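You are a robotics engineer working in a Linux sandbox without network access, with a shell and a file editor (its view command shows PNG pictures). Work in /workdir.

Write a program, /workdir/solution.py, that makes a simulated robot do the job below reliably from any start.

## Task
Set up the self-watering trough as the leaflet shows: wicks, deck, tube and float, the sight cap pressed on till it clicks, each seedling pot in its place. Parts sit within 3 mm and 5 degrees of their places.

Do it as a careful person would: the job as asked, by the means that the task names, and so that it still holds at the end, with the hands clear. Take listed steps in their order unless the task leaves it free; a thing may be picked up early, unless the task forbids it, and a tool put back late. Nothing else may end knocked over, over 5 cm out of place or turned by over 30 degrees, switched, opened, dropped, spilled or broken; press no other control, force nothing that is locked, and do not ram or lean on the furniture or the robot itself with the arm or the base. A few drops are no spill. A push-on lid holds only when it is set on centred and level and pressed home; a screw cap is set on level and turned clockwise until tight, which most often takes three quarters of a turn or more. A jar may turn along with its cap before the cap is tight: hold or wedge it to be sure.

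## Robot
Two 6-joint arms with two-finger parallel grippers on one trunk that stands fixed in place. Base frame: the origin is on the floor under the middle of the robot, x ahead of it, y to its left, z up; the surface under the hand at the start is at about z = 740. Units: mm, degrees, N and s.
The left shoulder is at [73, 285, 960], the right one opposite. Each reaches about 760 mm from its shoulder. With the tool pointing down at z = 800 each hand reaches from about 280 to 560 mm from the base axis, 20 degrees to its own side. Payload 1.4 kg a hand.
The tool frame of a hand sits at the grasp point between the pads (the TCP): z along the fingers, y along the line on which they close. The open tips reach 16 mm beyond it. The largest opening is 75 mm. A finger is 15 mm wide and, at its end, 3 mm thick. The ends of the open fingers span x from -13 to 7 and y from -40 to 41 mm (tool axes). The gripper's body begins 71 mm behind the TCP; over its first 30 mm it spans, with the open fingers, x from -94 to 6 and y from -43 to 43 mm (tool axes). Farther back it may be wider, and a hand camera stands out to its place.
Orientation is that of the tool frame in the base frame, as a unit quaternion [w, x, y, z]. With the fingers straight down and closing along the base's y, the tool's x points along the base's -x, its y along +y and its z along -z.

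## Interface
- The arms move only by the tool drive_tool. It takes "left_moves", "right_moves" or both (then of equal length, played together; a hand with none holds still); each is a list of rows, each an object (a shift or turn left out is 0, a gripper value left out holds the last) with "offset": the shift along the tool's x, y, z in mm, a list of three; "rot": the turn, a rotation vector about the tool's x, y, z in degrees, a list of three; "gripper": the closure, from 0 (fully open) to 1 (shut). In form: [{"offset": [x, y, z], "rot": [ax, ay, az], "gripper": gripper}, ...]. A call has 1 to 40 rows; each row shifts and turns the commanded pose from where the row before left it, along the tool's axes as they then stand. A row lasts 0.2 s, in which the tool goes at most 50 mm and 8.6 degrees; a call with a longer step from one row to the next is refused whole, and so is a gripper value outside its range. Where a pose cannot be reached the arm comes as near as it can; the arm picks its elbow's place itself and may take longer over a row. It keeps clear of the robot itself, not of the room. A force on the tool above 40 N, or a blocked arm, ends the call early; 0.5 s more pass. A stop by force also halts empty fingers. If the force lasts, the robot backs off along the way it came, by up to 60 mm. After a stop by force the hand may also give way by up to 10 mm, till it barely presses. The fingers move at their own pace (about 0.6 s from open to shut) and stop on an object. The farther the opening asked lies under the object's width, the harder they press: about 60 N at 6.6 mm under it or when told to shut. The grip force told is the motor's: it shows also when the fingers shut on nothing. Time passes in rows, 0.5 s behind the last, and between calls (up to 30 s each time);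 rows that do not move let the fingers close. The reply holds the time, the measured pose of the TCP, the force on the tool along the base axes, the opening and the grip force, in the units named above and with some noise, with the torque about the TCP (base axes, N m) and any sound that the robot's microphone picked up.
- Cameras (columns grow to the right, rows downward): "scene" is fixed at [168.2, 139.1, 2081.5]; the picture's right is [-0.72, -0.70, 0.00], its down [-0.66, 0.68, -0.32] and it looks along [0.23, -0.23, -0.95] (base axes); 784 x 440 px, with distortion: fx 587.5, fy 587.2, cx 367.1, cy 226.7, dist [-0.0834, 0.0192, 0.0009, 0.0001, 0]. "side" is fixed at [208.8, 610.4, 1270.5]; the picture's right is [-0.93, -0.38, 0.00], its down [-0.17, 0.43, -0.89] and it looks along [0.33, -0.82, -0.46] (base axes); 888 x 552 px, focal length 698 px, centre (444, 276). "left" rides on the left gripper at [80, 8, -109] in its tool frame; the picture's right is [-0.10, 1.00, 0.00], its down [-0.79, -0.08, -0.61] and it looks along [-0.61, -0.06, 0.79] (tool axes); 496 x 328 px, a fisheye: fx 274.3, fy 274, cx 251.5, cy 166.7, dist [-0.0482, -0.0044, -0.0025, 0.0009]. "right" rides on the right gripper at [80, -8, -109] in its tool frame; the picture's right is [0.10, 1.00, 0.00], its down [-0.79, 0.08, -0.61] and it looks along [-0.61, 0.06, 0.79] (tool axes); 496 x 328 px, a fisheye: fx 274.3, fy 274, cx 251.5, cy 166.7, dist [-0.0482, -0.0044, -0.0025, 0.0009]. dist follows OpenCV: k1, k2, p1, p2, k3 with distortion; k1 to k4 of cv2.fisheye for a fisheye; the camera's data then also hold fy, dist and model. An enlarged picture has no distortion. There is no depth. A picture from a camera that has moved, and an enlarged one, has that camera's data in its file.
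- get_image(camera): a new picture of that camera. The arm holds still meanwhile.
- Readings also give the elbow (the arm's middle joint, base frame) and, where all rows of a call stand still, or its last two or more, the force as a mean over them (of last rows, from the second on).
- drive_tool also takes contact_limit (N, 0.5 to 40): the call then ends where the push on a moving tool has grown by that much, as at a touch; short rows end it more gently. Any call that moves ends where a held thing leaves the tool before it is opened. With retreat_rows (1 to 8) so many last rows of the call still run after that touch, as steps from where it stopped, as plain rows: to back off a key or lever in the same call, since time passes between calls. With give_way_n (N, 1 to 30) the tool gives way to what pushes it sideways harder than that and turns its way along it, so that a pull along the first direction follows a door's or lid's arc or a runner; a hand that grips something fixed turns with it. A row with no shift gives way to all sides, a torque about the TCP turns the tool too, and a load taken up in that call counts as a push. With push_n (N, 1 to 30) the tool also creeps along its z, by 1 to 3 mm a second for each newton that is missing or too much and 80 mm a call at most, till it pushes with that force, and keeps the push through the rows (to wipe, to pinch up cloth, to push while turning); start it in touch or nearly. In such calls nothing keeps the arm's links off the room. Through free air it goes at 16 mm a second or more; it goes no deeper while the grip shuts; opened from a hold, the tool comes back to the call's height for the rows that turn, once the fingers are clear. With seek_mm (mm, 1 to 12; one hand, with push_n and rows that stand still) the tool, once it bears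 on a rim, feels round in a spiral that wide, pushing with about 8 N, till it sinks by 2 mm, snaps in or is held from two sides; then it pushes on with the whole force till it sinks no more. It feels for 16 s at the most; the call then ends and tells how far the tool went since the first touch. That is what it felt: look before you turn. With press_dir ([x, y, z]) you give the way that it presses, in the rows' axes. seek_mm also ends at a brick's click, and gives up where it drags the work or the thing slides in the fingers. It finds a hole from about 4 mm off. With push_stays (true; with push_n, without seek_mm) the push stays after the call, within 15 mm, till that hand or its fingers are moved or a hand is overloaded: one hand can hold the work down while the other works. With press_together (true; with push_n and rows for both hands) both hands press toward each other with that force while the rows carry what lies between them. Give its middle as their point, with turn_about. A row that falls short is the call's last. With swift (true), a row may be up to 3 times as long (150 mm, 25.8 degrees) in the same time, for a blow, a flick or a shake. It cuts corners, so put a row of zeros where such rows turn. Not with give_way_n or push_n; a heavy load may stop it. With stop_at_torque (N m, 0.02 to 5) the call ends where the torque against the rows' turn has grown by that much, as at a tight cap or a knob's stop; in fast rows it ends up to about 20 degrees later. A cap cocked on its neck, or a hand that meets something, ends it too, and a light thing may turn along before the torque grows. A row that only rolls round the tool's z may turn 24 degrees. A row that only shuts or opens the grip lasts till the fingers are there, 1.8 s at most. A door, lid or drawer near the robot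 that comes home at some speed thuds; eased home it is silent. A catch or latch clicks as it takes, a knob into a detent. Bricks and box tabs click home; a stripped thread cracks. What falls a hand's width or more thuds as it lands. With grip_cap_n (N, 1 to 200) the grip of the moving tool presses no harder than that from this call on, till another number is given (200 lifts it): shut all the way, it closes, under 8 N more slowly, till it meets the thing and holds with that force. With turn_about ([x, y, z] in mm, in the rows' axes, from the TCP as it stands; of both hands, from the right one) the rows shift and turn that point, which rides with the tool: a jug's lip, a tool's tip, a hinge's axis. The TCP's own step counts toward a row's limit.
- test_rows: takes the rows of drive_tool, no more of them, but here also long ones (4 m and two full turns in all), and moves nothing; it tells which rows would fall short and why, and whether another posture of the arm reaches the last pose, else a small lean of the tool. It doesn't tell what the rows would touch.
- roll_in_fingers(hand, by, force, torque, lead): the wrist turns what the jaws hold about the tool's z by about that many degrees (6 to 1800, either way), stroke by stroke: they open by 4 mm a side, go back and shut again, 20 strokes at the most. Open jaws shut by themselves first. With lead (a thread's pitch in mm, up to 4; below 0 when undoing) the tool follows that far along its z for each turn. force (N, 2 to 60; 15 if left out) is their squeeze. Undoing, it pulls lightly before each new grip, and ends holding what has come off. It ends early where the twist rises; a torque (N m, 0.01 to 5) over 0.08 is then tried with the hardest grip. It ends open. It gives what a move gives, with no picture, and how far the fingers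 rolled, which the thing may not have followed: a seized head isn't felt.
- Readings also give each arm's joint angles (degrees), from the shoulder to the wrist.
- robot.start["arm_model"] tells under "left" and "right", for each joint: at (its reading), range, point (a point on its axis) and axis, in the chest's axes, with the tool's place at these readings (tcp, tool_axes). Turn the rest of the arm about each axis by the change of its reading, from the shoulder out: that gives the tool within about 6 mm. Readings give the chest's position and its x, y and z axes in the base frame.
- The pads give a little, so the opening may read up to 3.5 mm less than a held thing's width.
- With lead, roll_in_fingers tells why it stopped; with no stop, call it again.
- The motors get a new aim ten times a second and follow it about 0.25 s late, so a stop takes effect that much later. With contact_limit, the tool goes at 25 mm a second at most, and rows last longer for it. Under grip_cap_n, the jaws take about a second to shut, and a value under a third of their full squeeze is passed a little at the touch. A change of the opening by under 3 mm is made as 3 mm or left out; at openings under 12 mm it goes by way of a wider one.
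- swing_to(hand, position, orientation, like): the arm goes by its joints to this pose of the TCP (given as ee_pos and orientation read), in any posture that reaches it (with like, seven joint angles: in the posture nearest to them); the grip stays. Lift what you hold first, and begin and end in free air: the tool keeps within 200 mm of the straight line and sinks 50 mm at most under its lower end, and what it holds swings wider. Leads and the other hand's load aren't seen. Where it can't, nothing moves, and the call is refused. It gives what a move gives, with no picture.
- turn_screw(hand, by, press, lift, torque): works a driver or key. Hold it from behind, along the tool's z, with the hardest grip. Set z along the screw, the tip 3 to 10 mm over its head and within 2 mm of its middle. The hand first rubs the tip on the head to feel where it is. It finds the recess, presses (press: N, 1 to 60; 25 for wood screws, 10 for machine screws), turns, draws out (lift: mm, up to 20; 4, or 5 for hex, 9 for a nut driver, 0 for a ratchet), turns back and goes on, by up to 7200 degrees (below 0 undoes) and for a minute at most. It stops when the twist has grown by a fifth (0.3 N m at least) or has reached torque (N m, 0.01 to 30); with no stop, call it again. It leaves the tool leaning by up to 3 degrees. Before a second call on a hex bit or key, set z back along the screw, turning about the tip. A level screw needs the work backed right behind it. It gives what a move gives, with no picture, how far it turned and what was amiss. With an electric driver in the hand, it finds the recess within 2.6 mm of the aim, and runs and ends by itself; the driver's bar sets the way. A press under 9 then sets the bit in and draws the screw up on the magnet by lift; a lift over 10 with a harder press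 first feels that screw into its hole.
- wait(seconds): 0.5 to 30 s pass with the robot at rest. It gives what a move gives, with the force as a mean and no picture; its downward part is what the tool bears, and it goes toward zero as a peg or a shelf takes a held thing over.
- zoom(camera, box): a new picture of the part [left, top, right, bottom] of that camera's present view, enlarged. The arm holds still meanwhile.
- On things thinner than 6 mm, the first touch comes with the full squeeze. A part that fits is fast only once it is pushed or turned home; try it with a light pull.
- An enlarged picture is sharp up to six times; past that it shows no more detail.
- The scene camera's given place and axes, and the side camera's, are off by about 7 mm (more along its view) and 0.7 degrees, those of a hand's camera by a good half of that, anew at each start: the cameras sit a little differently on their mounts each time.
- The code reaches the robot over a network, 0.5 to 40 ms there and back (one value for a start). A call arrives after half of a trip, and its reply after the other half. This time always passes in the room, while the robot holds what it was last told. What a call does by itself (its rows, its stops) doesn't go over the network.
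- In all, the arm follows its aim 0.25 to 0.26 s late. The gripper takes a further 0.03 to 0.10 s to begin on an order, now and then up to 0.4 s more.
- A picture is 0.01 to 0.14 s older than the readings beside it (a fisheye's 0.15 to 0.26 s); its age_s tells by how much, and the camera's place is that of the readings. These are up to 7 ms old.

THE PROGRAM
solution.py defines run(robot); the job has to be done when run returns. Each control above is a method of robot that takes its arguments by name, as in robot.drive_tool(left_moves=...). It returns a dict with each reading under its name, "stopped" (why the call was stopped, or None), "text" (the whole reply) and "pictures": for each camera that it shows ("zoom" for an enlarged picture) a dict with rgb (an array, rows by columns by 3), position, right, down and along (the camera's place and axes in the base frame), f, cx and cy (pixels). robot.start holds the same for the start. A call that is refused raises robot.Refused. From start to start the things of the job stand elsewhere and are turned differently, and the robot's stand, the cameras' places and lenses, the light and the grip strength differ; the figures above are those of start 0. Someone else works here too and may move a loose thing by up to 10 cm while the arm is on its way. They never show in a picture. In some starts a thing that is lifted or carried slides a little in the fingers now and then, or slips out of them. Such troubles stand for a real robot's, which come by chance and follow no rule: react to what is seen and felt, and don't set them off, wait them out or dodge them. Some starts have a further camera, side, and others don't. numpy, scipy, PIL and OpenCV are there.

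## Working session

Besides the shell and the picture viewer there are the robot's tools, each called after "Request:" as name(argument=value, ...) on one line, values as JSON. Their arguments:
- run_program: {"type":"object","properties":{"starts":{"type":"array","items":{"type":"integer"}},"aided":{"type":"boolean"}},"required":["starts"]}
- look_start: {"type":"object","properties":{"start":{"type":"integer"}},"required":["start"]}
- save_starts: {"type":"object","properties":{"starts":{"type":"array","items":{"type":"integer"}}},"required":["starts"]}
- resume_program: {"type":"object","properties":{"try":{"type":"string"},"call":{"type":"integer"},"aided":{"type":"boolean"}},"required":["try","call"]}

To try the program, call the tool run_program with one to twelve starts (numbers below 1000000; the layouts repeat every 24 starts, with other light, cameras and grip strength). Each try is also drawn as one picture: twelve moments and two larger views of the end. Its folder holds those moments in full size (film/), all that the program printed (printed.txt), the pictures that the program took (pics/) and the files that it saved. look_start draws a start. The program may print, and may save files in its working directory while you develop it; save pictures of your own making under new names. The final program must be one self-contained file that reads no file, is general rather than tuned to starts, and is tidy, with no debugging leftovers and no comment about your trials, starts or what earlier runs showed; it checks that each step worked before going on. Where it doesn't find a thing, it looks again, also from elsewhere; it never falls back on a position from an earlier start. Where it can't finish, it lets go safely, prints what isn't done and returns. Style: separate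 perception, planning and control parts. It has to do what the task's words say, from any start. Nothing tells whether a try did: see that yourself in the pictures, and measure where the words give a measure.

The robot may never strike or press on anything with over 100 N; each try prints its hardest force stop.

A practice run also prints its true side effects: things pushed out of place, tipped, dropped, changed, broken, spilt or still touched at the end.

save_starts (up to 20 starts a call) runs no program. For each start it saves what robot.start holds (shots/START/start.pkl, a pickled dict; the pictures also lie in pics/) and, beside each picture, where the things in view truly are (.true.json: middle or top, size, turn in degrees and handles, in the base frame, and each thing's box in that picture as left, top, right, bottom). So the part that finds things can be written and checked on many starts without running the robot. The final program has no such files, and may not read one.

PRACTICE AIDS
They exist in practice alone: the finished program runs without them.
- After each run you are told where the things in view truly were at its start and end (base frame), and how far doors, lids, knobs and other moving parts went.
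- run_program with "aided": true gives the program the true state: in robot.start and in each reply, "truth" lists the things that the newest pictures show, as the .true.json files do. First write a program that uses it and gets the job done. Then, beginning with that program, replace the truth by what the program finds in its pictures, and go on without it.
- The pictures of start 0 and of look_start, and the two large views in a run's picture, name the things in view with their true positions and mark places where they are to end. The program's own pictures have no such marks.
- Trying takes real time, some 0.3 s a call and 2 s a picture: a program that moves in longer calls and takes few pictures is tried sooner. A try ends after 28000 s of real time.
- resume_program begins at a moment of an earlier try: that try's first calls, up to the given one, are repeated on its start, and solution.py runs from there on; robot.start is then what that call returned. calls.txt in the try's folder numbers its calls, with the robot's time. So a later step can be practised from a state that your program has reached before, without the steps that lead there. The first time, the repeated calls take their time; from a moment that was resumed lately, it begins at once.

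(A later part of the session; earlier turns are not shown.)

Request:
run_program(starts=[605150,472359,36331,713342,128222,556643])

```text
start 605150: the program ran to its end; ended at 503 s after 347 calls; force stops 0; side effects: none; picture: runs/047_start605150/film.png
truly, at the start (base frame, mm): watering trough middle [568.0, -158.0, 771.0], turned -94.0 degrees; clay wick middle [296.0, -125.0, 758.0], turned -163.0 degrees; clay wick middle [389.0, -311.0, 758.0], turned -19.0 degrees; clay wick middle [419.0, -134.0, 758.0], turned 129.0 degrees; pot deck middle [550.0, 129.0, 754.0], turned -99.0 degrees; level tube middle [576.0, -337.0, 775.0], turned 46.0 degrees; level float middle [358.0, -213.0, 789.0], turned -90.0 degrees; pink seedling pot middle [458.0, -264.0, 787.0], turned 126.0 degrees; yellow seedling pot middle [571.0, -436.0, 787.0], turned 167.0 degrees; blue seedling pot middle [357.0, -397.0, 787.0], turned -47.0 degrees; sight cap middle [267.0, -421.0, 755.0], turned 8.0 degrees; parts block middle [358.0, -170.0, 748.0], turned -90.0 degrees; address label middle [463.0, 340.0, 815.0], turned -90.0 degrees; filter screen middle [438.0, -615.0, 757.0], turned -90.0 degrees; valve wheel middle [348.0, -665.0, 753.0], turned -90.0 degrees; label feeder middle [489.0, 340.0, 777.0], turned -90.0 degrees
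truly, at the end (base frame, mm): watering trough middle [568.0, -158.0, 771.0], turned -94.0 degrees; clay wick middle [574.0, -61.0, 766.0], turned 137.0 degrees; clay wick middle [565.0, -198.0, 766.0], turned -9.0 degrees; clay wick middle [570.0, -119.0, 766.0], turned 120.0 degrees; pot deck middle [567.0, -158.0, 804.0], turned -94.0 degrees; level tube middle [562.0, -257.0, 783.0], turned 45.0 degrees; level float middle [562.0, -258.0, 792.0], turned -109.0 degrees; pink seedling pot middle [572.0, -60.0, 812.0], turned 146.0 degrees; yellow seedling pot middle [570.0, -120.0, 812.0], turned -123.0 degrees; blue seedling pot middle [566.0, -198.0, 812.0], turned 43.0 degrees; sight cap middle [562.0, -257.0, 835.0], turned -174.0 degrees; plant carton back bottom flap middle [332.0, 570.0, 751.0], turned to 0.0 degrees (shut 90.0, open 0.0); plant carton right bottom flap middle [336.0, 535.0, 744.0], turned to -0.0 degrees (shut 90.0, open 0.0); plant carton front bottom flap middle [332.0, 720.0, 742.0], turned to 0.0 degrees (shut 90.0, open 0.0); valve wheel middle [348.0, -665.0, 753.0], turned -90.0 degrees; plant carton left bottom flap middle [336.0, 755.0, 748.0], turned to 0.0 degrees (shut 90.0, open 0.0)
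truly, parts that move: plant carton back bottom flap turns from 90 (shut) to 0 (open) degrees: 0 at the start, 0 to 0 on the way, 0 at the end; plant carton right bottom flap turns from 90 (shut) to 0 (open) degrees: -0 at the start, -0 to -0 on the way, -0 at the end; plant carton front bottom flap turns from 90 (shut) to 0 (open) degrees: 0 at the start, 0 to 0 on the way, 0 at the end; plant carton left bottom flap turns from 90 (shut) to 0 (open) degrees: 0 at the start, 0 to 0 on the way, 0 at the end; plant carton right wall turns from 90 (shut) to 0 (open) degrees: 2 at the start, 2 to 2 on the way, 2 at the end
The trough is set up.

start 472359: the program ran to its end; ended at 547 s after 359 calls; force stops 0; side effects: none; picture: runs/047_start472359/film.png
truly, at the start (base frame, mm): watering trough middle [574.0, -131.0, 771.0], turned -95.0 degrees; clay wick middle [489.0, -196.0, 758.0], turned -80.0 degrees; clay wick middle [350.0, -158.0, 758.0], turned -115.0 degrees; clay wick middle [492.0, -10.0, 758.0], turned -89.0 degrees; pot deck middle [482.0, 161.0, 754.0], turned 156.0 degrees; level tube middle [448.0, -330.0, 775.0], turned -167.0 degrees; level float middle [408.0, -113.0, 789.0], turned -90.0 degrees; pink seedling pot middle [362.0, -277.0, 787.0], turned 146.0 degrees; yellow seedling pot middle [480.0, -66.0, 787.0], turned 87.0 degrees; blue seedling pot middle [462.0, -449.0, 787.0], turned -115.0 degrees; sight cap middle [561.0, -322.0, 755.0], turned -67.0 degrees; parts block middle [408.0, -70.0, 748.0], turned -90.0 degrees; filter screen middle [488.0, -515.0, 757.0], turned -90.0 degrees; valve wheel middle [398.0, -565.0, 753.0], turned -90.0 degrees; filter bowl middle [583.0, -530.0, 767.0],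 turned -90.0 degrees
truly, at the end (base frame, mm): watering trough middle [574.0, -131.0, 771.0], turned -95.0 degrees; clay wick middle [577.0, -91.0, 766.0], turned -71.0 degrees; clay wick middle [570.0, -171.0, 766.0], turned -135.0 degrees; clay wick middle [582.0, -33.0, 766.0], turned -52.0 degrees; pot deck middle [573.0, -131.0, 804.0], turned -95.0 degrees; level tube middle [565.0, -228.0, 783.0], turned -156.0 degrees; level float middle [565.0, -229.0, 792.0], turned -109.0 degrees; pink seedling pot middle [580.0, -33.0, 812.0], turned 156.0 degrees; yellow seedling pot middle [576.0, -92.0, 812.0], turned 117.0 degrees; blue seedling pot middle [570.0, -172.0, 812.0], turned -35.0 degrees; sight cap middle [565.0, -228.0, 835.0], turned 160.0 degrees; valve wheel middle [398.0, -565.0, 753.0], turned -90.0 degrees; pressure gauge middle [408.0, -650.0, 755.0], turned -65.0 degrees; plant carton right bottom flap middle [386.0, 635.0, 744.0], turned to -0.0 degrees (shut 90.0, open 0.0); plant carton back bottom flap middle [382.0, 670.0, 751.0], turned to 0.0 degrees (shut 90.0, open 0.0)
truly, parts that move: plant carton back bottom flap turns from 90 (shut) to 0 (open) degrees: 0 at the start, 0 to 0 on the way, 0 at the end; plant carton right bottom flap turns from 90 (shut) to 0 (open) degrees: -0 at the start, -0 to -0 on the way, -0 at the end
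Trouble: the sight cap may have been moved
Trouble: the fingers didn't close well on the sight cap
The trough is set up.

start 36331: the program ran to its end; ended at 765 s after 517 calls; force stops 0; side effects: none; picture: runs/047_start36331/film.png
truly, at the start (base frame, mm): watering trough middle [675.0, -133.0, 771.0], turned 97.0 degrees; clay wick middle [552.0, -255.0, 758.0], turned 4.0 degrees; clay wick middle [453.0, -256.0, 758.0], turned -146.0 degrees; clay wick middle [586.0, 45.0, 758.0], turned -34.0 degrees; pot deck middle [571.0, 164.0, 754.0], turned 3.0 degrees; level tube middle [518.0, 32.0, 775.0], turned 178.0 degrees; level float middle [444.0, -132.0, 789.0], turned -92.0 degrees; pink seedling pot middle [459.0, -358.0, 787.0], turned 10.0 degrees; yellow seedling pot middle [446.0, -458.0, 787.0], turned -127.0 degrees; blue seedling pot middle [554.0, -322.0, 787.0], turned 167.0 degrees; sight cap middle [374.0, -48.0, 755.0], turned 62.0 degrees; address label middle [563.0, 440.0, 815.0], turned -90.0 degrees; valve wheel middle [448.0, -565.0, 753.0], turned -90.0 degrees; pressure gauge middle [458.0, -650.0, 755.0], turned -65.0 degrees; plant carton right bottom flap middle [436.0, 635.0, 744.0], turned to -0.0 degrees (shut 90.0, open 0.0); label feeder middle [589.0, 440.0, 777.0], turned -90.0 degrees
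truly, at the end (base frame, mm): watering trough middle [675.0, -133.0, 771.0], turned 97.0 degrees; clay wick middle [680.0, -172.0, 766.0], turned 14.0 degrees; clay wick middle [687.0, -230.0, 766.0], turned -147.0 degrees; clay wick middle [670.0, -93.0, 766.0], turned -26.0 degrees; pot deck middle [674.0, -133.0, 804.0], turned 97.0 degrees; level tube middle [663.0, -36.0, 783.0], turned 176.0 degrees; level float middle [662.0, -36.0, 792.0], turned -54.0 degrees; pink seedling pot middle [687.0, -231.0, 812.0], turned 31.0 degrees; yellow seedling pot middle [678.0, -173.0, 812.0], turned -67.0 degrees; blue seedling pot middle [668.0, -93.0, 812.0], turned 157.0 degrees; sight cap middle [663.0, -36.0, 835.0], turned 149.0 degrees; plant carton right bottom flap middle [436.0, 635.0, 744.0], turned to -0.0 degrees (shut 90.0, open 0.0); plant carton back bottom flap middle [432.0, 670.0, 751.0], turned to 0.0 degrees (shut 90.0, open 0.0)
truly, parts that move: plant carton right bottom flap turns from 90 (shut) to 0 (open) degrees: -0 at the start, -0 to -0 on the way, -0 at the end; plant carton back bottom flap turns from 90 (shut) to 0 (open) degrees: 0 at the start, 0 to 0 on the way, 0 at the end; plant carton right wall turns from 90 (shut) to 0 (open) degrees: 2 at the start, 2 to 2 on the way, 2 at the end; plant carton back wall turns from 90 (shut) to 0 (open) degrees: 178 at the start, 178 to 178 on the way, 178 at the end
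Trouble: the wick doesn't go in
Trouble: the tube doesn't go in
Trouble: the blue pot isn't where it was
The trough is set up.

start 713342: the program ran to its end; ended at 496 s after 349 calls; force stops 0; side effects: none; picture: runs/047_start713342/film.png
truly, at the start (base frame, mm): watering trough middle [568.0, -158.0, 771.0], turned -94.0 degrees; clay wick middle [296.0, -125.0, 758.0], turned -163.0 degrees; clay wick middle [389.0, -311.0, 758.0], turned -19.0 degrees; clay wick middle [419.0, -134.0, 758.0], turned 129.0 degrees; pot deck middle [550.0, 129.0, 754.0], turned -99.0 degrees; level tube middle [576.0, -337.0, 775.0], turned 46.0 degrees; level float middle [358.0, -213.0, 789.0], turned -90.0 degrees; pink seedling pot middle [458.0, -264.0, 787.0], turned 126.0 degrees; yellow seedling pot middle [571.0, -436.0, 787.0], turned 167.0 degrees; blue seedling pot middle [357.0, -397.0, 787.0], turned -47.0 degrees; sight cap middle [267.0, -421.0, 755.0], turned 8.0 degrees; address label middle [463.0, 340.0, 815.0], turned -90.0 degrees; label feeder middle [489.0, 340.0, 777.0], turned -90.0 degrees; plant carton right bottom flap middle [336.0, 535.0, 744.0], turned to -0.0 degrees (shut 90.0, open 0.0); plant carton back bottom flap middle [332.0, 570.0, 751.0], turned to 0.0 degrees (shut 90.0, open 0.0); plant carton right wall middle [426.0, 535.0, 744.0], turned to 2.0 degrees (shut 90.0, open 0.0)
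truly, at the end (base frame, mm): watering trough middle [568.0, -158.0, 771.0], turned -94.0 degrees; clay wick middle [574.0, -61.0, 766.0], turned 146.0 degrees; clay wick middle [566.0, -199.0, 766.0], turned -9.0 degrees; clay wick middle [571.0, -119.0, 766.0], turned 119.0 degrees; pot deck middle [568.0, -158.0, 804.0], turned -94.0 degrees; level tube middle [563.0, -256.0, 783.0], turned 41.0 degrees; level float middle [562.0, -256.0, 792.0], turned -110.0 degrees; pink seedling pot middle [576.0, -60.0, 812.0], turned 145.0 degrees; yellow seedling pot middle [571.0, -117.0, 812.0], turned -123.0 degrees; blue seedling pot middle [566.0, -198.0, 812.0], turned 44.0 degrees; sight cap middle [563.0, -256.0, 835.0], turned -179.0 degrees; plant carton back bottom flap middle [332.0, 570.0, 751.0], turned to 0.0 degrees (shut 90.0, open 0.0); plant carton right bottom flap middle [336.0, 535.0, 744.0], turned to -0.0 degrees (shut 90.0, open 0.0); plant carton front bottom flap middle [332.0, 720.0, 742.0], turned to 0.0 degrees (shut 90.0, open 0.0); valve wheel middle [348.0, -665.0, 753.0], turned -90.0 degrees; plant carton left bottom flap middle [336.0, 755.0, 748.0], turned to 0.0 degrees (shut 90.0, open 0.0)
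truly, parts that move: plant carton right bottom flap turns from 90 (shut) to 0 (open) degrees: -0 at the start, -0 to -0 on the way, -0 at the end; plant carton back bottom flap turns from 90 (shut) to 0 (open) degrees: 0 at the start, 0 to 0 on the way, 0 at the end; plant carton right wall turns from 90 (shut) to 0 (open) degrees: 2 at the start, 2 to 2 on the way, 2 at the end; plant carton front bottom flap turns from 90 (shut) to 0 (open) degrees: 0 at the start, 0 to 0 on the way, 0 at the end; plant carton left bottom flap turns from 90 (shut) to 0 (open) degrees: 0 at the start, 0 to 0 on the way, 0 at the end
The trough is set up.

start 128222: the program ran to its end; ended at 518 s after 346 calls; force stops 0; side effects: none; picture: runs/047_start128222/film.png
truly, at the start (base frame, mm): watering trough middle [568.0, -158.0, 771.0], turned -94.0 degrees; clay wick middle [296.0, -125.0, 758.0], turned -163.0 degrees; clay wick middle [389.0, -311.0, 758.0], turned -19.0 degrees; clay wick middle [419.0, -134.0, 758.0], turned 129.0 degrees; pot deck middle [550.0, 129.0, 754.0], turned -99.0 degrees; level tube middle [576.0, -337.0, 775.0], turned 46.0 degrees; level float middle [358.0, -213.0, 789.0], turned -90.0 degrees; pink seedling pot middle [458.0, -264.0, 787.0], turned 126.0 degrees; yellow seedling pot middle [571.0, -436.0, 787.0], turned 167.0 degrees; blue seedling pot middle [357.0, -397.0, 787.0], turned -47.0 degrees; sight cap middle [267.0, -421.0, 755.0], turned 8.0 degrees; address label middle [463.0, 340.0, 815.0], turned -90.0 degrees; label feeder middle [489.0, 340.0, 777.0], turned -90.0 degrees; plant carton right bottom flap middle [336.0, 535.0, 744.0], turned to -0.0 degrees (shut 90.0, open 0.0); plant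 carton back bottom flap middle [332.0, 570.0, 751.0], turned to 0.0 degrees (shut 90.0, open 0.0); parts block middle [358.0, -170.0, 748.0], turned -90.0 degrees
truly, at the end (base frame, mm): watering trough middle [568.0, -158.0, 771.0], turned -94.0 degrees; clay wick middle [574.0, -60.0, 766.0], turned 138.0 degrees; clay wick middle [565.0, -198.0, 766.0], turned -8.0 degrees; clay wick middle [571.0, -118.0, 766.0], turned 108.0 degrees; pot deck middle [567.0, -157.0, 804.0], turned -94.0 degrees; level tube middle [562.0, -256.0, 783.0], turned 38.0 degrees; level float middle [562.0, -256.0, 792.0], turned -110.0 degrees; pink seedling pot middle [574.0, -59.0, 812.0], turned 136.0 degrees; yellow seedling pot middle [569.0, -117.0, 812.0], turned -133.0 degrees; blue seedling pot middle [565.0, -197.0, 812.0], turned 43.0 degrees; sight cap middle [562.0, -256.0, 835.0], turned -177.0 degrees; plant carton back bottom flap middle [332.0, 570.0, 751.0], turned to 0.0 degrees (shut 90.0, open 0.0); plant carton right bottom flap middle [336.0, 535.0, 744.0], turned to -0.0 degrees (shut 90.0, open 0.0); plant carton front bottom flap middle [332.0, 720.0, 742.0], turned to 0.0 degrees (shut 90.0, open 0.0); valve wheel middle [348.0, -665.0, 753.0], turned -90.0 degrees; plant carton left bottom flap middle [336.0, 755.0, 748.0], turned to 0.0 degrees (shut 90.0, open 0.0)
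truly, parts that move: plant carton right bottom flap turns from 90 (shut) to 0 (open) degrees: -0 at the start, -0 to -0 on the way, -0 at the end; plant carton back bottom flap turns from 90 (shut) to 0 (open) degrees: 0 at the start, 0 to 0 on the way, 0 at the end; plant carton front bottom flap turns from 90 (shut) to 0 (open) degrees: 0 at the start, 0 to 0 on the way, 0 at the end; plant carton left bottom flap turns from 90 (shut) to 0 (open) degrees: 0 at the start, 0 to 0 on the way, 0 at the end
The trough is set up.

start 556643: the program ran to its end; ended at 531 s after 353 calls; force stops 0; side effects: none; picture: runs/047_start556643/film.png
truly, at the start (base frame, mm): watering trough middle [546.0, -180.0, 771.0], turned 88.0 degrees; clay wick middle [391.0, -94.0, 758.0], turned 85.0 degrees; clay wick middle [465.0, 238.0, 758.0], turned 3.0 degrees; clay wick middle [426.0, -262.0, 758.0], turned -135.0 degrees; pot deck middle [501.0, 134.0, 754.0], turned 3.0 degrees; level tube middle [466.0, -296.0, 775.0], turned -97.0 degrees; level float middle [327.0, -215.0, 789.0], turned -89.0 degrees; pink seedling pot middle [417.0, -203.0, 787.0], turned -122.0 degrees; yellow seedling pot middle [464.0, -372.0, 787.0], turned -154.0 degrees; blue seedling pot middle [319.0, -365.0, 787.0], turned -77.0 degrees; sight cap middle [393.0, -449.0, 755.0], turned 2.0 degrees; parts block middle [326.0, -172.0, 748.0], turned -89.0 degrees; filter screen middle [438.0, -565.0, 757.0], turned -90.0 degrees; valve wheel middle [348.0, -615.0, 753.0], turned -90.0 degrees; address label middle [463.0, 390.0, 815.0], turned -90.0 degrees
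truly, at the end (base frame, mm): watering trough middle [546.0, -180.0, 771.0], turned 88.0 degrees; clay wick middle [544.0, -221.0, 766.0], turned 65.0 degrees; clay wick middle [549.0, -140.0, 766.0], turned -58.0 degrees; clay wick middle [542.0, -278.0, 766.0], turned -34.0 degrees; pot deck middle [545.0, -181.0, 804.0], turned 88.0 degrees; level tube middle [550.0, -82.0, 783.0], turned -77.0 degrees; level float middle [550.0, -81.0, 792.0], turned -89.0 degrees; pink seedling pot middle [540.0, -279.0, 812.0], turned 169.0 degrees; yellow seedling pot middle [543.0, -222.0, 812.0], turned -84.0 degrees; blue seedling pot middle [548.0, -140.0, 812.0], turned 3.0 degrees; sight cap middle [550.0, -82.0, 835.0], turned 124.0 degrees; plant carton back bottom flap middle [332.0, 620.0, 751.0], turned to 0.0 degrees (shut 90.0, open 0.0); plant carton right bottom flap middle [336.0, 585.0, 744.0], turned to -0.0 degrees (shut 90.0, open 0.0); valve wheel middle [348.0, -615.0, 753.0], turned -90.0 degrees; pressure gauge middle [358.0, -700.0, 755.0], turned -65.0 degrees; plant carton front bottom flap middle [332.0, 770.0, 742.0], turned to 0.0 degrees (shut 90.0, open 0.0)
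truly, parts that move: plant carton back bottom flap turns from 90 (shut) to 0 (open) degrees: 0 at the start, 0 to 0 on the way, 0 at the end; plant carton right bottom flap turns from 90 (shut) to 0 (open) degrees: -0 at the start, -0 to -0 on the way, -0 at the end; plant carton front bottom flap turns from 90 (shut) to 0 (open) degrees: 0 at the start, 0 to 0 on the way, 0 at the end; plant carton right wall turns from 90 (shut) to 0 (open) degrees: 2 at the start, 2 to 2 on the way, 2 at the end; plant carton right top flap turns from 90 (shut) to 0 (open) degrees: -0 at the start, -0 to -0 on the way, -0 at the end
The trough is set up.
```

```bash
cd /workdir && f=runs/047_start36331/out.txt; n=$(grep -n "wick doesn't go in" $f | cut -d: -f1); sed -n "$((n-75)),$((n+2))p" $f | grep "look_in\|lower\|insert\|STOP\|SHORT\|!!\|trough" | cut -c1-130 | tail -32; echo ......; n=$(grep -n "tube doesn't go in" $f | cut -d: -f1); sed -n "$((n-90)),$((n+40))p" $f | grep "look_in\|lower\|insert\|STOP\|SHORT\|!!\|bear" | cut -c1-130 | tail -34; echo; grep -B9 -A1 "didn't close" runs/047_start472359/out.txt | cut -c1-150
```

```text
   lower c116 -> False to 3 w2.0 rel [4.32 2.29 6.18] off 4.86 lean 0.9 F [0.8 0.7 0.1]
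  m49 c117 trough/loose True n126 found 0.88 score 0.59 sur 9 d [ 0.53 -0.41  2.45] lean 0.2 at [ 676. -132.  740.]
   look_in c117 -> None rel [3.34 2.56 4.14] off 4.19 lean 1.0
  m50 c120 trough/loose True n208 found 0.81 score 0.51 sur 6 d [3.16 0.73 0.82] lean 0.9 at [ 676. -132.  740.]
   look_in c120 -> None rel [-3.31 -0.53 13.1 ] off 3.42 lean 0.9
  m51 c124 trough/loose True n188 found 0.76 score 0.50 sur 25 d [-4.73 -6.26  0.84] lean 1.4 at [ 676. -132.  740.]
   look_in c124 -> None rel [ 2.05  5.71 10.86] off 6.03 lean 1.0
  m52 c128 trough/loose True n209 found 0.83 score 0.52 sur 9 d [3.34 2.44 0.43] lean 1.0 at [ 676. -132.  740.]
   look_in c128 -> None rel [-4.4  -2.75 13.34] off 5.26 lean 1.1
  m53 c131 trough/loose True n190 found 0.81 score 0.51 sur 26 d [-5.64 -5.45 -0.16] lean 1.6 at [ 676. -132.  740.]
   look_in c131 -> None rel [ 4.04  3.82 12.12] off 5.50 lean 1.5
   lower c132 -> False to 4 w0 rel [-0.71 -0.41  8.97] off 0.87 lean 0.1 F [-0.6 -0.5  1.4]
  m54 c133 trough/loose True n189 found 0.78 score 0.53 sur 12 d [-3.94 -4.05 -1.62] lean 1.1 at [ 676. -132.  740.]
   look_in c133 -> None rel [ 1.93  3.01 11.03] off 3.53 lean 1.0
   lower c134 -> False to 3 w3.0 rel [ 2.68 -0.91 10.44] off 2.77 lean 0.8 F [1.7 1.3 1.1]
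  m55 c135 trough/loose True n189 found 0.80 score 0.55 sur 4 d [-2.06 -1.45 -0.29] lean 0.5 at [ 676. -132.  740.]
   look_in c135 -> None rel [ 3.95  0.36 11.25] off 3.89 lean 1.3
  m56 c140 trough/loose True n204 found 0.85 score 0.55 sur 8 d [-0.63  3.16 -2.05] lean 0.4 at [ 677. -132.  740.]
   look_in c140 -> None rel [-0.52 -3.65 13.36] off 3.71 lean 0.1
  m57 c144 trough/loose True n191 found 0.81 score 0.51 sur 30 d [-0.81 -4.8   6.35] lean 0.5 at [ 677. -132.  740.]
   look_in c144 -> None rel [ 0.25  4.55 12.54] off 4.53 lean 1.4
  m58 c148 trough/loose True n215 found 0.80 score 0.51 sur 12 d [4.69 1.96 0.3 ] lean 1.2 at [ 677. -132.  740.]
   look_in c148 -> None rel [-1.7  -2.51 16.37] off 3.11 lean 0.7
  m59 c152 trough/loose True n190 found 0.77 score 0.52 sur 19 d [-5.22 -4.08  0.69] lean 1.3 at [ 677. -132.  740.]
   look_in c152 -> None rel [ 2.04  3.32 10.95] off 3.84 lean 1.0
   lower c153 -> False to 4 w0 rel [ 3.91  1.77 10.47] off 4.22 lean 0.8 F [-2.1 -0.6  2. ]
  m60 c154 trough/loose True n184 found 0.80 score 0.56 sur 5 d [-0.24 -3.04  0.23] lean 0.3 at [ 677. -132.  740.]
   look_in c154 -> None rel [ 3.64  4.68 10.42] off 5.87 lean 1.2
   lower c155 -> False to 3 w4.0 rel [3.66 0.38 9.75] off 3.61 lean 0.9 F [0.6 0.2 2.5]
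  m61 c156 trough/loose True n188 found 0.77 score 0.54 sur 3 d [-2.35 -0.73 -0.65] lean 0.4 at [ 677. -132.  740.]
   look_in c156 -> None rel [ 5.04  0.82 11.  ] off 5.02 lean 1.4
!! Trouble: the wick doesn't go in
......
insert [c249 616s] az 6 tilt 50 at [ 669. -133.  836.] drop 0 gap 11.5
   look_in c254 -> None rel [-0.09  0.47 14.89] off 0.52 lean 0.1
   lower c255 -> True to 6 w0 rel [-1.52 -0.24  6.46] off 1.68 lean 0.2 F [-0.2  0.7  0.1]
   lower c256 -> True to 0 w0 rel [-1.01 -0.9   0.98] off 1.44 lean 0.1 F [1.7 0.4 0.5]
insert [c273 657s] az -30 tilt 55 at [659. -32. 873.] drop 4 gap 23.2
   look_in c278 -> None rel [ 2.68 -1.41 47.38] off 2.87 lean 14.6
   look_in c281 -> None rel [ 3.28 -1.16 50.03] off 3.31 lean 14.9
   bear c283 -> None load [-0.6   0.35  0.  ] miss [-0.18  1.14 -0.55] turn [-0.24  0.2  -0.13] F [ 0.6  0.4 -0.4]
   bear c284 -> None load [-0.26  0.15 -3.  ] miss [-3.07  1.1  -7.69] turn [0.03 0.69 0.1 ] F [ 0.7 -0.4  0.5]
   look_in c285 -> None rel [-2.03  1.41 31.46] off 2.57 lean 0.4
   look_in c288 -> None rel [-0.21 -0.34 11.71] off 0.42 lean 0.1
   lower c289 -> False to 4 w0 rel [ 1.29 -1.45  9.76] off 1.91 lean 0.4 F [-2.9  1.5  0.4]
   look_in c290 -> None rel [ 2.39 -1.55  9.16] off 2.82 lean 0.6
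   lower c291 -> False to 3 w2.0 rel [ 1.38 -0.51  8.53] off 1.44 lean 0.4 F [-1.1  1.7  1. ]
   look_in c292 -> None rel [ 2.3  -0.7   7.65] off 2.38 lean 0.6
   look_in c294 -> None rel [ 0.18 -0.32 12.44] off 0.35 lean 0.0
   lower c295 -> False to 4 w0 rel [ 1.03 -0.86  8.02] off 1.32 lean 0.5 F [-5.   2.5  1.4]
   look_in c296 -> None rel [ 2.07 -0.65  7.26] off 2.14 lean 0.6
   lower c297 -> False to 3 w3.0 rel [ 0.84 -0.1   6.67] off 0.82 lean 0.2 F [-2.   0.9  0.7]
   look_in c298 -> None rel [ 1.81 -0.25  5.87] off 1.80 lean 0.2
   look_in c301 -> None rel [ 0.72  0.45 11.18] off 0.81 lean 0.1
   lower c302 -> False to 4 w0 rel [ 2.03 -1.08  9.79] off 2.27 lean 0.7 F [-1.3  0.6  0.7]
   look_in c303 -> None rel [ 2.7  -0.93  9.03] off 2.82 lean 0.7
   lower c304 -> False to 3 w4.0 rel [ 1.29 -0.02  6.71] off 1.26 lean 0.4 F [-0.8  0.5  0.5]
   look_in c305 -> None rel [ 2.19 -0.02  5.69] off 2.17 lean 0.6
!! Trouble: the tube doesn't go in
insert [c320 793s] az -30 tilt 56 at [657. -27. 868.] drop 4 gap 23.2
   look_in c324 -> None rel [ 3.9   0.18 50.03] off 3.71 lean 15.0
   look_in c326 -> None rel [ 2.78 -1.97 50.74] off 3.24 lean 15.0
   bear c328 -> None load [-0.61  0.35  0.  ] miss [ 0.41 -0.21  0.69] turn [-0.17 -0.19 -0.1 ] F [ 0.9  0.  -0.3]
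   bear c329 -> None load [-0.26  0.15 -3.  ] miss [-1.93 -0.2  -7.41] turn [ 0.24  0.28 -0.06] F [ 1.  -0.1  0.1]
   look_in c330 -> None rel [-0.68  0.4  32.4 ] off 0.90 lean 0.2
   look_in c332 -> None rel [ 0.71 -0.43 11.13] off 0.80 lean 0.1
   lower c333 -> True to 4 w0 rel [1.01 0.23 5.99] off 1.01 lean 0.0 F [-4.1  1.3  0. ]

  m102 c200 sight cap/loose True n91 found 0.70 score 0.48 sur 3 d [ 0.9  -0.98 -0.66] lean 2.0 at [ 558. -311.  755.]
  m103 c200 deck/seated True n47 found 0.98 score 0.77 sur 1 d [ 0.04  1.06 -0.03] lean 0.3 at [ 574. -133.  791.]
take [c200 549s] sight cap right az -67 tilt -3 at [ 545. -287.  766.] w 26.5 play 4.0
  m104 c202 sight cap/loose True n67 found 0.63 score 0.46 sur 2 d [ 0.93 -0.59  1.07] lean 0.8 at [ 557. -311.  755.]
    settle 3 left [-0.27  0.6  -0.  ] 0.2 F [0.5 0.8 0.6]
    settle 1 left [0.26 0.01 0.83] 0.3 F [ 0.3 -0.4 -0.1]
  m105 c207 sight cap/loose True n75 found 0.61 score 0.45 sur 0 d [-0.11  0.71 -0.16] lean 0.1 at [ 557. -311.  755.]
    settle 0 left [-0.8   0.15  0.92] 0.4 F [ 0.3 -0.4 -0.1]
    settle 0 left [-0.8   0.15  0.92] 0.4 F [ 0.3 -0.4 -0.1]
!! Trouble: the fingers didn't close well on the sight cap
CHECKPOINT 210 advance
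```

```bash
cd /workdir && grep "sight cap" runs/047_start472359/out.txt | head -14 | cut -c1-130; cd dev && python3 vm.py 047_start36331 120 124 128 && cp ../v/a.png ../v/b.png && python3 vm.py 047_start472359 200 202 207 && python3 - <<'E'
import cv2,numpy as np
a,b=cv2.imread('/workdir/v/a.png'),cv2.imread('/workdir/v/b.png'); w=1500
r=lambda i:cv2.resize(i,(w,int(i.shape[0]*w/i.shape[1])),interpolation=cv2.INTER_AREA)
cv2.imwrite('/workdir/v/a.png',np.vstack([r(b),r(a)]))
E
```

```text
  m6 c20 sight cap/loose False n93 found 0.40 score 0.29 sur 3 d [-1.26 -0.61 -0.18] lean 4.0 at [ 558. -313.  755.]
  m65 c144 sight cap/loose False n108 found 0.46 score 0.29 sur 1 d [-1.11 -1.07  0.33] lean 1.5 at [ 559. -311.  755.]
!! Trouble: the sight cap may have been moved
  m70 c151 sight cap/loose True n96 found 0.50 score 0.33 sur 1 d [-2.25  0.08  0.23] lean 1.0 at [ 557. -310.  755.]
approach [c198 531s] sight cap right az -69 tilt -2 at [ 545. -286.  766.] -> az -30 tilt -0 at [364. 102. 765.] stop
  m102 c200 sight cap/loose True n91 found 0.70 score 0.48 sur 3 d [ 0.9  -0.98 -0.66] lean 2.0 at [ 558. -311.  755.]
take [c200 549s] sight cap right az -67 tilt -3 at [ 545. -287.  766.] w 26.5 play 4.0
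  m104 c202 sight cap/loose True n67 found 0.63 score 0.46 sur 2 d [ 0.93 -0.59  1.07] lean 0.8 at [ 557. -311.  755.]
  m105 c207 sight cap/loose True n75 found 0.61 score 0.45 sur 0 d [-0.11  0.71 -0.16] lean 0.1 at [ 557. -311.  755.]
!! Trouble: the fingers didn't close well on the sight cap
approach [c215 594s] sight cap right az -82 tilt -1 at [ 571. -329.  765.] -> az -60 tilt -0 at [ 444. -278.  765.] stop
  m106 c217 sight cap/loose True n151 found 0.81 score 0.58 sur 1 d [ 0.05 -0.1   1.5 ] lean 1.5 at [ 567. -301.  756.]
take [c217 613s] sight cap right az -82 tilt -2 at [ 571. -329.  765.] w 26.5 play 7.0
  m108 c219 sight cap/loose True n149 found 0.84 score 0.60 sur 1 d [-0.16 -1.78  0.46] lean 0.4 at [ 567. -301.  756.]
```

View /workdir/v/a.png

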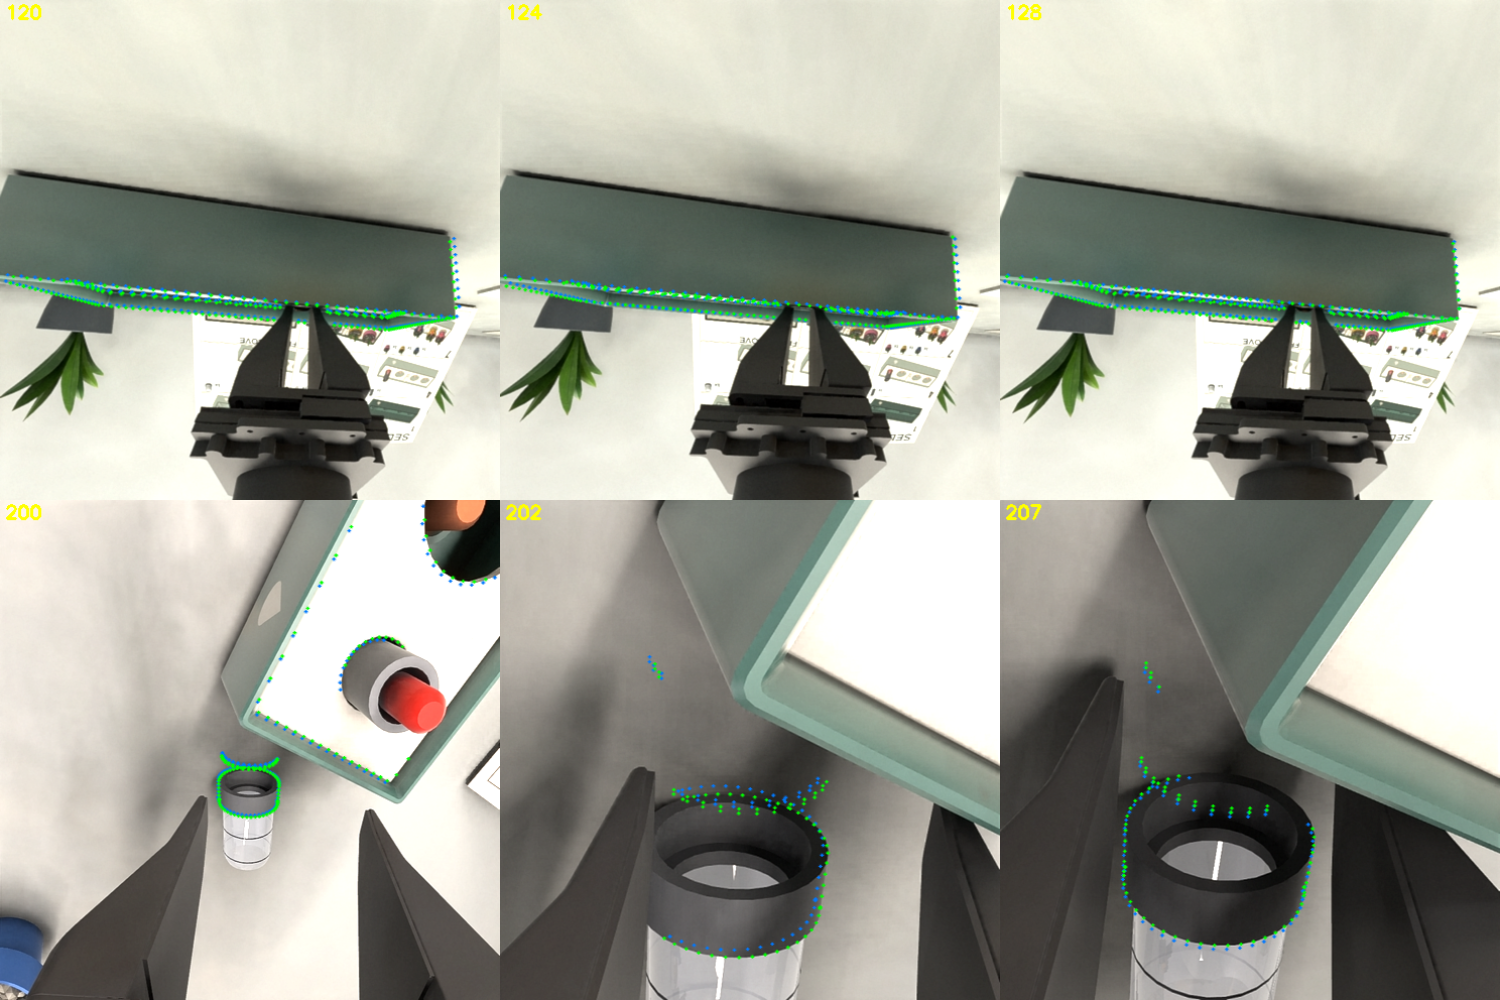

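```bash
cd /workdir && grep -n "def turned_round" -A8 src/*.py | cut -d- -f3-; grep -n "two_ended" src/*.py | cut -c1-170; sed -n '/^def fit_shape/,$p' src/c_edges.py; cd dev; python3 - <<'E'
from vm import *
run='047_start472359'; M=[m for m in meas(run) if m['call']==200 and m['kind']=='sight cap']; print(M[0].keys()); m=M[0]; v=getview(run,200)
T=m['T']; flip=inv(T)@CAP.turned_round(T); print(flip)
E
```

```text
src/b_parts.py:197:    def turned_round(self, T, angle=180):
        """The pose T turned about the upright through the part's middle; half a turn changes its ends over."""
        middle = frame(None, apply(T, UP * self.height / 2))
        return middle @ frame(about(2, angle)) @ inv(middle) @ T

    def prisms(self, T):
        """Upright prisms (x, y, yaw, half length, half width, rounding, top) that enclose the part at pose T."""
        rows = [(*apply(T, (x, y, 0))[:2], heading(T[:3, 0]), a, b, 0, T[2, 3] + top) for x, y, a, b, top in self.slabs]
        lean = np.hypot(*T[:2, 2])
src/b_parts.py:187:                 reversible=False, two_ended=False, far_shape=None):
src/b_parts.py:191:        self.two_ended = two_ended                   # the ends differ, but look nearly alike
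src/b_parts.py:232:TROUGH = Kind("trough", trough_shape(), slabs=WALLS, two_ended=True)
src/b_parts.py:240:            slabs=[(0, 0, 129, 34, PLATE), (0, 0, 6, 16, 29)], squeeze=40, two_ended=True)
src/b_parts.py:246:           steps=[(15, 50)], squeeze=35, two_ended=True, far_shape=cap_shape(3.4))
src/e_survey.py:202:        for pose in [kind.turned_round(self.eye @ f.pose) for f in fits[:2] if kind.two_ended]:
src/e_survey.py:351:        return thing.kind.two_ended and not filled
src/e_teyes.py:104:        poses += [kind.turned_round(pose) for pose in poses if kind.two_ended]
def fit_shape(view, shape, T, covariance, screens=(), coarsest=12):
    """The best fit of a shape that is expected at T (camera frame) with this covariance of its twist."""
    covariance = covariance + np.diag([1e-4] * 3 + [1e-8] * 3)
    root, prior_info = np.linalg.cholesky(covariance), np.linalg.inv(covariance)
    starts = [T] + search_poses(view, shape, T, root, screens, coarsest, np.random.default_rng(0))
    fits = [refine_pose(view, shape, start, T, prior_info, screens) for start in starts]
    return max((f for f in fits if f), key=lambda f: f.score, default=None)


dict_keys(['call', 'f', 'centre', 'kind', 'T', 'cov', 'fit', 'gap', 'cam', 'tool', 'screens'])
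[[ 0.15 -0.34 -0.93 23.22]
 [-0.34 -0.9   0.27 -6.82]
 [-0.93  0.27 -0.25 31.29]
 [ 0.    0.    0.    1.  ]]
```

```bash
cd /workdir && sed -n 180,250p src/b_parts.py; grep -n "def rectangle" -A14 src/a_geometry.py; grep -n "def line" -A12 src/a_geometry.py; grep -n "def shake" -A14 src/e_survey.py | cut -d- -f2-; grep -n "turned_round" src/*.py | cut -c1-160
```

```text
    """What the program knows of a sort of part.

    `steps` are the (radius, top) of a round part, which may spin freely about its axis;
    `slabs` are the (x, y, half length, half width, top) of the others.
    """

    def __init__(self, name, shape, grasps=(), steps=(), slabs=(), squeeze=15,
                 reversible=False, two_ended=False, far_shape=None):
        self.name, self.shape, self.grasps, self.squeeze = name, shape, grasps, squeeze
        self.steps, self.slabs, self.round = steps, slabs, bool(steps)
        self.reversible = reversible                 # either end will do
        self.two_ended = two_ended                   # the ends differ, but look nearly alike
        self.far_shape = far_shape or shape          # how it looks to the scene camera
        self.height = max(row[-1] for row in steps or slabs)
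        self.radius = max([r for r, _ in steps] + [np.hypot(abs(x) + a, abs(y) + b) for x, y, a, b, _ in slabs])
        self.spare = max(10.5 - self.radius, 0)      # a thin part that lies is held higher, for the fingertips' sake

    def turned_round(self, T, angle=180):
        """The pose T turned about the upright through the part's middle; half a turn changes its ends over."""
        middle = frame(None, apply(T, UP * self.height / 2))
        return middle @ frame(about(2, angle)) @ inv(middle) @ T

    def prisms(self, T):
        """Upright prisms (x, y, yaw, half length, half width, rounding, top) that enclose the part at pose T."""
        rows = [(*apply(T, (x, y, 0))[:2], heading(T[:3, 0]), a, b, 0, T[2, 3] + top) for x, y, a, b, top in self.slabs]
        lean = np.hypot(*T[:2, 2])
        for r, top in self.steps:
            ends = apply(T, [(0, 0, 0), (0, 0, top)])
            half = max(top * lean / 2 - 0.6 * r * lean, 0)
            rows.append((*ends.mean(0)[:2], heading(T[:3, 2]), half, 0, r, ends[:, 2].max() + r * lean))
        return rows

    def corners(self):
        """Points whose hull encloses the part."""
        if self.round:
            return np.vstack([ring_points(r, z, n=12) for r, top in self.steps for z in (0, top)])
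        return np.array([(x + i * a, y + j * b, z) for x, y, a, b, top in self.slabs
                         for i in (1, -1) for j in (1, -1) for z in (0, top)], float)

    def balls(self):
        """Balls that outline the part in its own frame."""
        if self.round:
            r, top = self.steps[0]
            return np.array([(0, 0, z, r) for z in np.linspace(r, max(top - r, r), 5)], float)
        _, _, a, b, _ = self.slabs[0]
        return np.array([(x, y, 3, 3) for x in np.linspace(3 - a, a - 3, 19) for y in np.linspace(3 - b, b - 3, 5)])


UPRIGHT = (0, 8, 15, 22, 29, 35, 40, 45, 50, 55)
WALLS = [(0, 0, 135, 40, SOCKET_TOP)] + [
    wall for s in (1, -1) for wall in ((0, 38 * s, 135, 2, RIM), (133 * s, 0, 2, 40, RIM),
                                       (0, 36 * s, 135, 4, LEDGE), (131 * s, 0, 4, 40, LEDGE))]
TROUGH = Kind("trough", trough_shape(), slabs=WALLS, two_ended=True)
LEAFLET = Kind("leaflet", leaflet_shape(), slabs=[(0, 67, 210, 67, 0), (0, LEAFLET_DEPTH, 210, 0, LEAFLET_TOP)])
BLOCK = Kind("parts block", block_shape(), slabs=[(0, 0, 115, 22, 17)])
WICK = Kind("wick", wick_shape().pale(33), side_grasps(22, 14, UPRIGHT) + side_grasps(28, 14, UPRIGHT, penalty=0.7)
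            + side_grasps(31, 14, UPRIGHT[4:], penalty=3) + cross_grasps(26, 14) + end_grasps(36, 2),
            steps=[(7, 36)], reversible=True, far_shape=wick_shape())
DECK = Kind("deck", deck_shape(), side_grasps(16, 12, UPRIGHT, azimuths=(90, -90))
            + side_grasps(17, 32, (-15, 0, 10, 20, 30, 40), 10, 8, (0, 180)),
            slabs=[(0, 0, 129, 34, PLATE), (0, 0, 6, 16, 29)], squeeze=40, two_ended=True)
TUBE = Kind("tube", tube_shape(), side_grasps(58, 24, UPRIGHT) + cross_grasps(55, 24),
            steps=[(12, 70)], squeeze=25, reversible=True)
FLOAT = Kind("float", float_shape(), side_grasps(76, 13, UPRIGHT) + cross_grasps(76, 13), steps=[(8, 88)])
CAP = Kind("sight cap", cap_shape(0.74), side_grasps(28, 26.5, UPRIGHT + (60, 65, 70), 35)
           + side_grasps(38, 26.5, (45, 50, 55), 35, 0.5) + cross_grasps(28, 26.5)[3:] + end_grasps(50, 2),
           steps=[(15, 50)], squeeze=35, two_ended=True, far_shape=cap_shape(3.4))
POTS = {colour: Kind(colour + " pot", pot_shape(colour), side_grasps(43, 50, UPRIGHT) + cross_grasps(41, 50),
                     steps=[(25, 50), (20, 94)], squeeze=20) for colour in POT_SEATS}


259:    def rectangle(self, hx, hy, z, inside, cue, step=6.0, facing=(0, 0)):
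260-        """A level rectangle; `inside` and `facing` are given as (outward, upward)."""
261-        for out, half, spacing in (((0, hy, 0), (hx, 0, 0), step), ((hx, 0, 0), (0, hy, 0), step / 2)):
262-            for middle in (np.array(out), -np.array(out)):
263-                sides = [unit(middle) * v[0] + UP * v[1] for v in (inside, facing)]
264-                self.line(middle - half + UP * z, middle + half + UP * z, sides[0], cue, spacing, sides[1])
265-
266-    def circle(self, r, z, inside, cue, x=0.0, n=24, facing=(0, 0)):
267-        """A level circle; `inside` and `facing` are given as (outward, upward)."""
268-        out = ring_points(1.0, 0.0, n=n)
269-        self._add(out * r + (x, 0, z), np.cross(UP, out), out * inside[0] + UP * inside[1], cue,
270-                  out * facing[0] + UP * facing[1])
271-
272-    def turned(self, profile, cue, *holes):
273-        """A body of revolution with the (radius, height) corners given from below, seen by its outline."""
254:    def line(self, a, b, inside, cue, step=6.0, facing=(0, 0, 0)):
255-        a, b = np.array(a, float), np.array(b, float)
256-        n = max(2, int(round(np.linalg.norm(b - a) / step)))
257-        self._add(a + np.outer((np.arange(n) + 0.5) / n, b - a), unit(b - a), inside, cue, facing)
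258-
259-    def rectangle(self, hx, hy, z, inside, cue, step=6.0, facing=(0, 0)):
260-        """A level rectangle; `inside` and `facing` are given as (outward, upward)."""
261-        for out, half, spacing in (((0, hy, 0), (hx, 0, 0), step), ((hx, 0, 0), (0, hy, 0), step / 2)):
262-            for middle in (np.array(out), -np.array(out)):
263-                sides = [unit(middle) * v[0] + UP * v[1] for v in (inside, facing)]
264-                self.line(middle - half + UP * z, middle + half + UP * z, sides[0], cue, spacing, sides[1])
265-
266-    def circle(self, r, z, inside, cue, x=0.0, n=24, facing=(0, 0)):
310:    def shake(self):
        """How the part may have moved unnoticed, as the covariance of its twist."""
        if self.state == "held":
            A = adjoint(inv(self.local) @ frame(None, Grasp.PAD))
            return A @ variances((2, 0.3, 2), (1, 4, 1)) @ A.T
        if self.state == "seated":
            return variances((0.7, 0.7, 1.5), 1.2 if self.kind.round else 0.5)
        lean = 1.0 if self.kind is FLOAT or self.lying else 0.1
        return level_variances(self.pose, (2.5, 2.5, 0.1), (lean, lean, 4 if self.kind.round else 1))

    def in_full_view(self, camera, view):
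        X = apply(inv(camera.pose), self.corners)
        return bool(view.holds(view.project(X)).all() and (X[:, 2] > 20).all())


src/b_parts.py:197:    def turned_round(self, T, angle=180):
src/e_survey.py:202:        for pose in [kind.turned_round(self.eye @ f.pose) for f in fits[:2] if kind.two_ended]:
src/e_teyes.py:82:        shape, screens, turned = thing.kind.shape, self.screens(hand, thing), thing.kind.turned_round(thing.pose)
src/e_teyes.py:104:        poses += [kind.turned_round(pose) for pose in poses if kind.two_ended]
src/f_plan.py:185:    return [Site(shifted(kind.turned_round(thing.pose, turn + skew), max(kind.spare, 2 * bool(skew)) * UP),
```

```bash
cd /workdir/dev && cp -r ../src ../cache/src_047 && sed -n 183,187p ../src/f_plan.py && cat > e_tmp.py <<'E'
from ed import *
f='b_parts.py'
sub(f,'''    `slabs` are the (x, y, half length, half width, top) of the others.
''','''    `slabs` are the (x, y, half length, half width, top) of the others.
    Where the ends differ but look nearly alike, `pivots` are the points of its axis about which they may be confused.
''')
sub(f,"reversible=False, two_ended=False, far_shape=None):","reversible=False, pivots=(), far_shape=None):")
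sub(f,"        self.two_ended = two_ended                   # the ends differ, but look nearly alike\n","")
sub(f,"self.steps, self.slabs, self.round = steps, slabs, bool(steps)","self.steps, self.slabs, self.pivots, self.round = steps, slabs, pivots, bool(steps)")
between(f,"    def turned_round(self","    def prisms(",'''    def lookalikes(self, T):
        """The poses in which the part, with its ends changed over, looks much as it does at pose T."""
        return [turned_about(T, pivot, 180) for pivot in self.pivots]

''')
sub(f,"slabs=WALLS, two_ended=True)","slabs=WALLS, pivots=[0])")
sub(f,"squeeze=40, two_ended=True)","squeeze=40, pivots=[0])")
sub(f,"squeeze=35, two_ended=True,","squeeze=35, pivots=[25, 5.5],")
sub('a_geometry.py',"def blend(",'''def turned_about(T, z, angle):
    """The pose T turned about the upright through the point `z` of its own axis."""
    pivot = frame(None, apply(T, z * UP))
    return pivot @ frame(about(2, angle)) @ inv(pivot) @ T


def blend(''')
sub('f_plan.py',"kind.turned_round(thing.pose, turn + skew)","turned_about(thing.pose, kind.height / 2, turn + skew)")
f='e_survey.py'
sub(f,"[kind.turned_round(self.eye @ f.pose) for f in fits[:2] if kind.two_ended]","[other for f in fits[:2] for other in kind.lookalikes(self.eye @ f.pose)]")
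sub(f,"return thing.kind.two_ended and not filled","return bool(thing.kind.pivots) and not filled")
f='e_teyes.py'
sub(f,"[kind.turned_round(pose) for pose in poses if kind.two_ended]","[other for pose in poses for other in kind.lookalikes(pose)]")
between(f,"    def check_ends(","    def search(",'''    def check_ends(self, hand, view, thing):
        """Turns the thing's estimate round if the picture shows it the other way round."""
        T, covariance = self.belief.expect(hand.camera, thing)
        covariance, screens = 1.5 * covariance + thing.shake(), self.screens(hand, thing)
        for turned in thing.kind.lookalikes(thing.pose):
            if fits_better_flipped(view, thing.kind.shape, T, inv(thing.pose) @ turned, covariance, screens):
                return thing.rest(turned, 6, 3)

''')
s=open('/workdir/src/c_edges.py').read().rstrip('\n')+'''


def fits_better_flipped(view, shape, T, flip, covariance, screens):
    """Whether a shape that is expected at T clearly fits better at T @ flip; the flip is a half turn."""
    fits = [fit_shape(view, shape, T @ F, adjoint(inv(F)) @ covariance @ adjoint(inv(F)).T, screens)
            for F in (np.eye(4), flip)]
    if not all(fits):
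        return False
    T = fits[0].pose if fits[0].score > fits[1].score else fits[1].pose @ flip
    kept, changed = (fit_shape(view, shape, pose, variances(1, 0.5), screens) for pose in (T, T @ flip))
    return bool(kept and changed and changed.found > 0.6 and changed.score > kept.score + 0.03)


'''
open('/workdir/src/c_edges.py','w').write(s)
E
python3 e_tmp.py && cd .. && python3 dev/build.py && python3 dev/lint.py; grep -n "turned_about(thing" -B2 -A2 src/f_plan.py; cd dev; cat > t54.py <<'E'
from vm import *
n=0;bad=[];fix=0;tot=0
for d in sorted(glob.glob('/workdir/runs/04[0-57]_*')):
    run=os.path.basename(d); M=[m for m in meas(run) if m['kind']=='sight cap' and m['fit'] is not None]
    M=[m for m in M if m['gap']>38 and abs((m['cam']@m['fit'])[2,2])<0.3 and (m['cam']@m['fit'])[2,3]<770]
    for m in M[:4]:
        v=getview(run,m['call']); W=m['cam']@m['fit']; cov=1.5*m['cov']+level_variances(W,(2.5,2.5,0.1),(1,1,4)); sc=scr(m)
        f=fit_shape(v,CAP.shape,m['fit'],variances(.5,.5),sc)
        if not f: continue
        flips=[inv(W)@o for o in CAP.lookalikes(W)]
        r=[fits_better_flipped(v,CAP.shape,m['T'],F,cov,sc) for F in flips]; n+=1
        if any(r): print(run,m['call'],r,round(f.found,2),round(f.score,2),flush=True)
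        elif f.found>0.75:
            F=flips[1]; tot+=1; fix+=fits_better_flipped(v,CAP.shape,m['T']@F,F,cov,sc)
print(n,'checked; a collar flip undone in',fix,'of',tot)
E
timeout 560 python3 t54.py
```

```text
        return [Site(thing.pose, rise, play, (7 - play) / 3) for play in (7.0, 4.0)]
    ways = [(0, 7.0, 0), (0, 4.0, 1)] + [(skew, 5 + abs(skew) / 7, 3 + abs(skew) / 2) for skew in (-20, -12, 12, 20)]
    return [Site(shifted(kind.turned_round(thing.pose, turn + skew), max(kind.spare, 2 * bool(skew)) * UP),
                 rise, play, penalty) for turn in (0, 180)[:1 + kind.reversible] for skew, play, penalty in ways]

2543 lines; longest 120 triple blanks 0
183-        return [Site(thing.pose, rise, play, (7 - play) / 3) for play in (7.0, 4.0)]
184-    ways = [(0, 7.0, 0), (0, 4.0, 1)] + [(skew, 5 + abs(skew) / 7, 3 + abs(skew) / 2) for skew in (-20, -12, 12, 20)]
185:    return [Site(shifted(turned_about(thing.pose, kind.height / 2, turn + skew), max(kind.spare, 2 * bool(skew)) * UP),
186-                 rise, play, penalty) for turn in (0, 180)[:1 + kind.reversible] for skew, play, penalty in ways]
187-
041_start905134 64 [True, False] 0.63 0.46
043_start115543 74 [False, True] 0.92 0.58
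047_start472359 20 [False, True] 0.4 0.29
047_start472359 144 [False, True] 0.45 0.3
047_start472359 151 [False, True] 0.5 0.33
047_start472359 200 [False, True] 0.7 0.48
158 checked; a collar flip undone in 133 of 134
```

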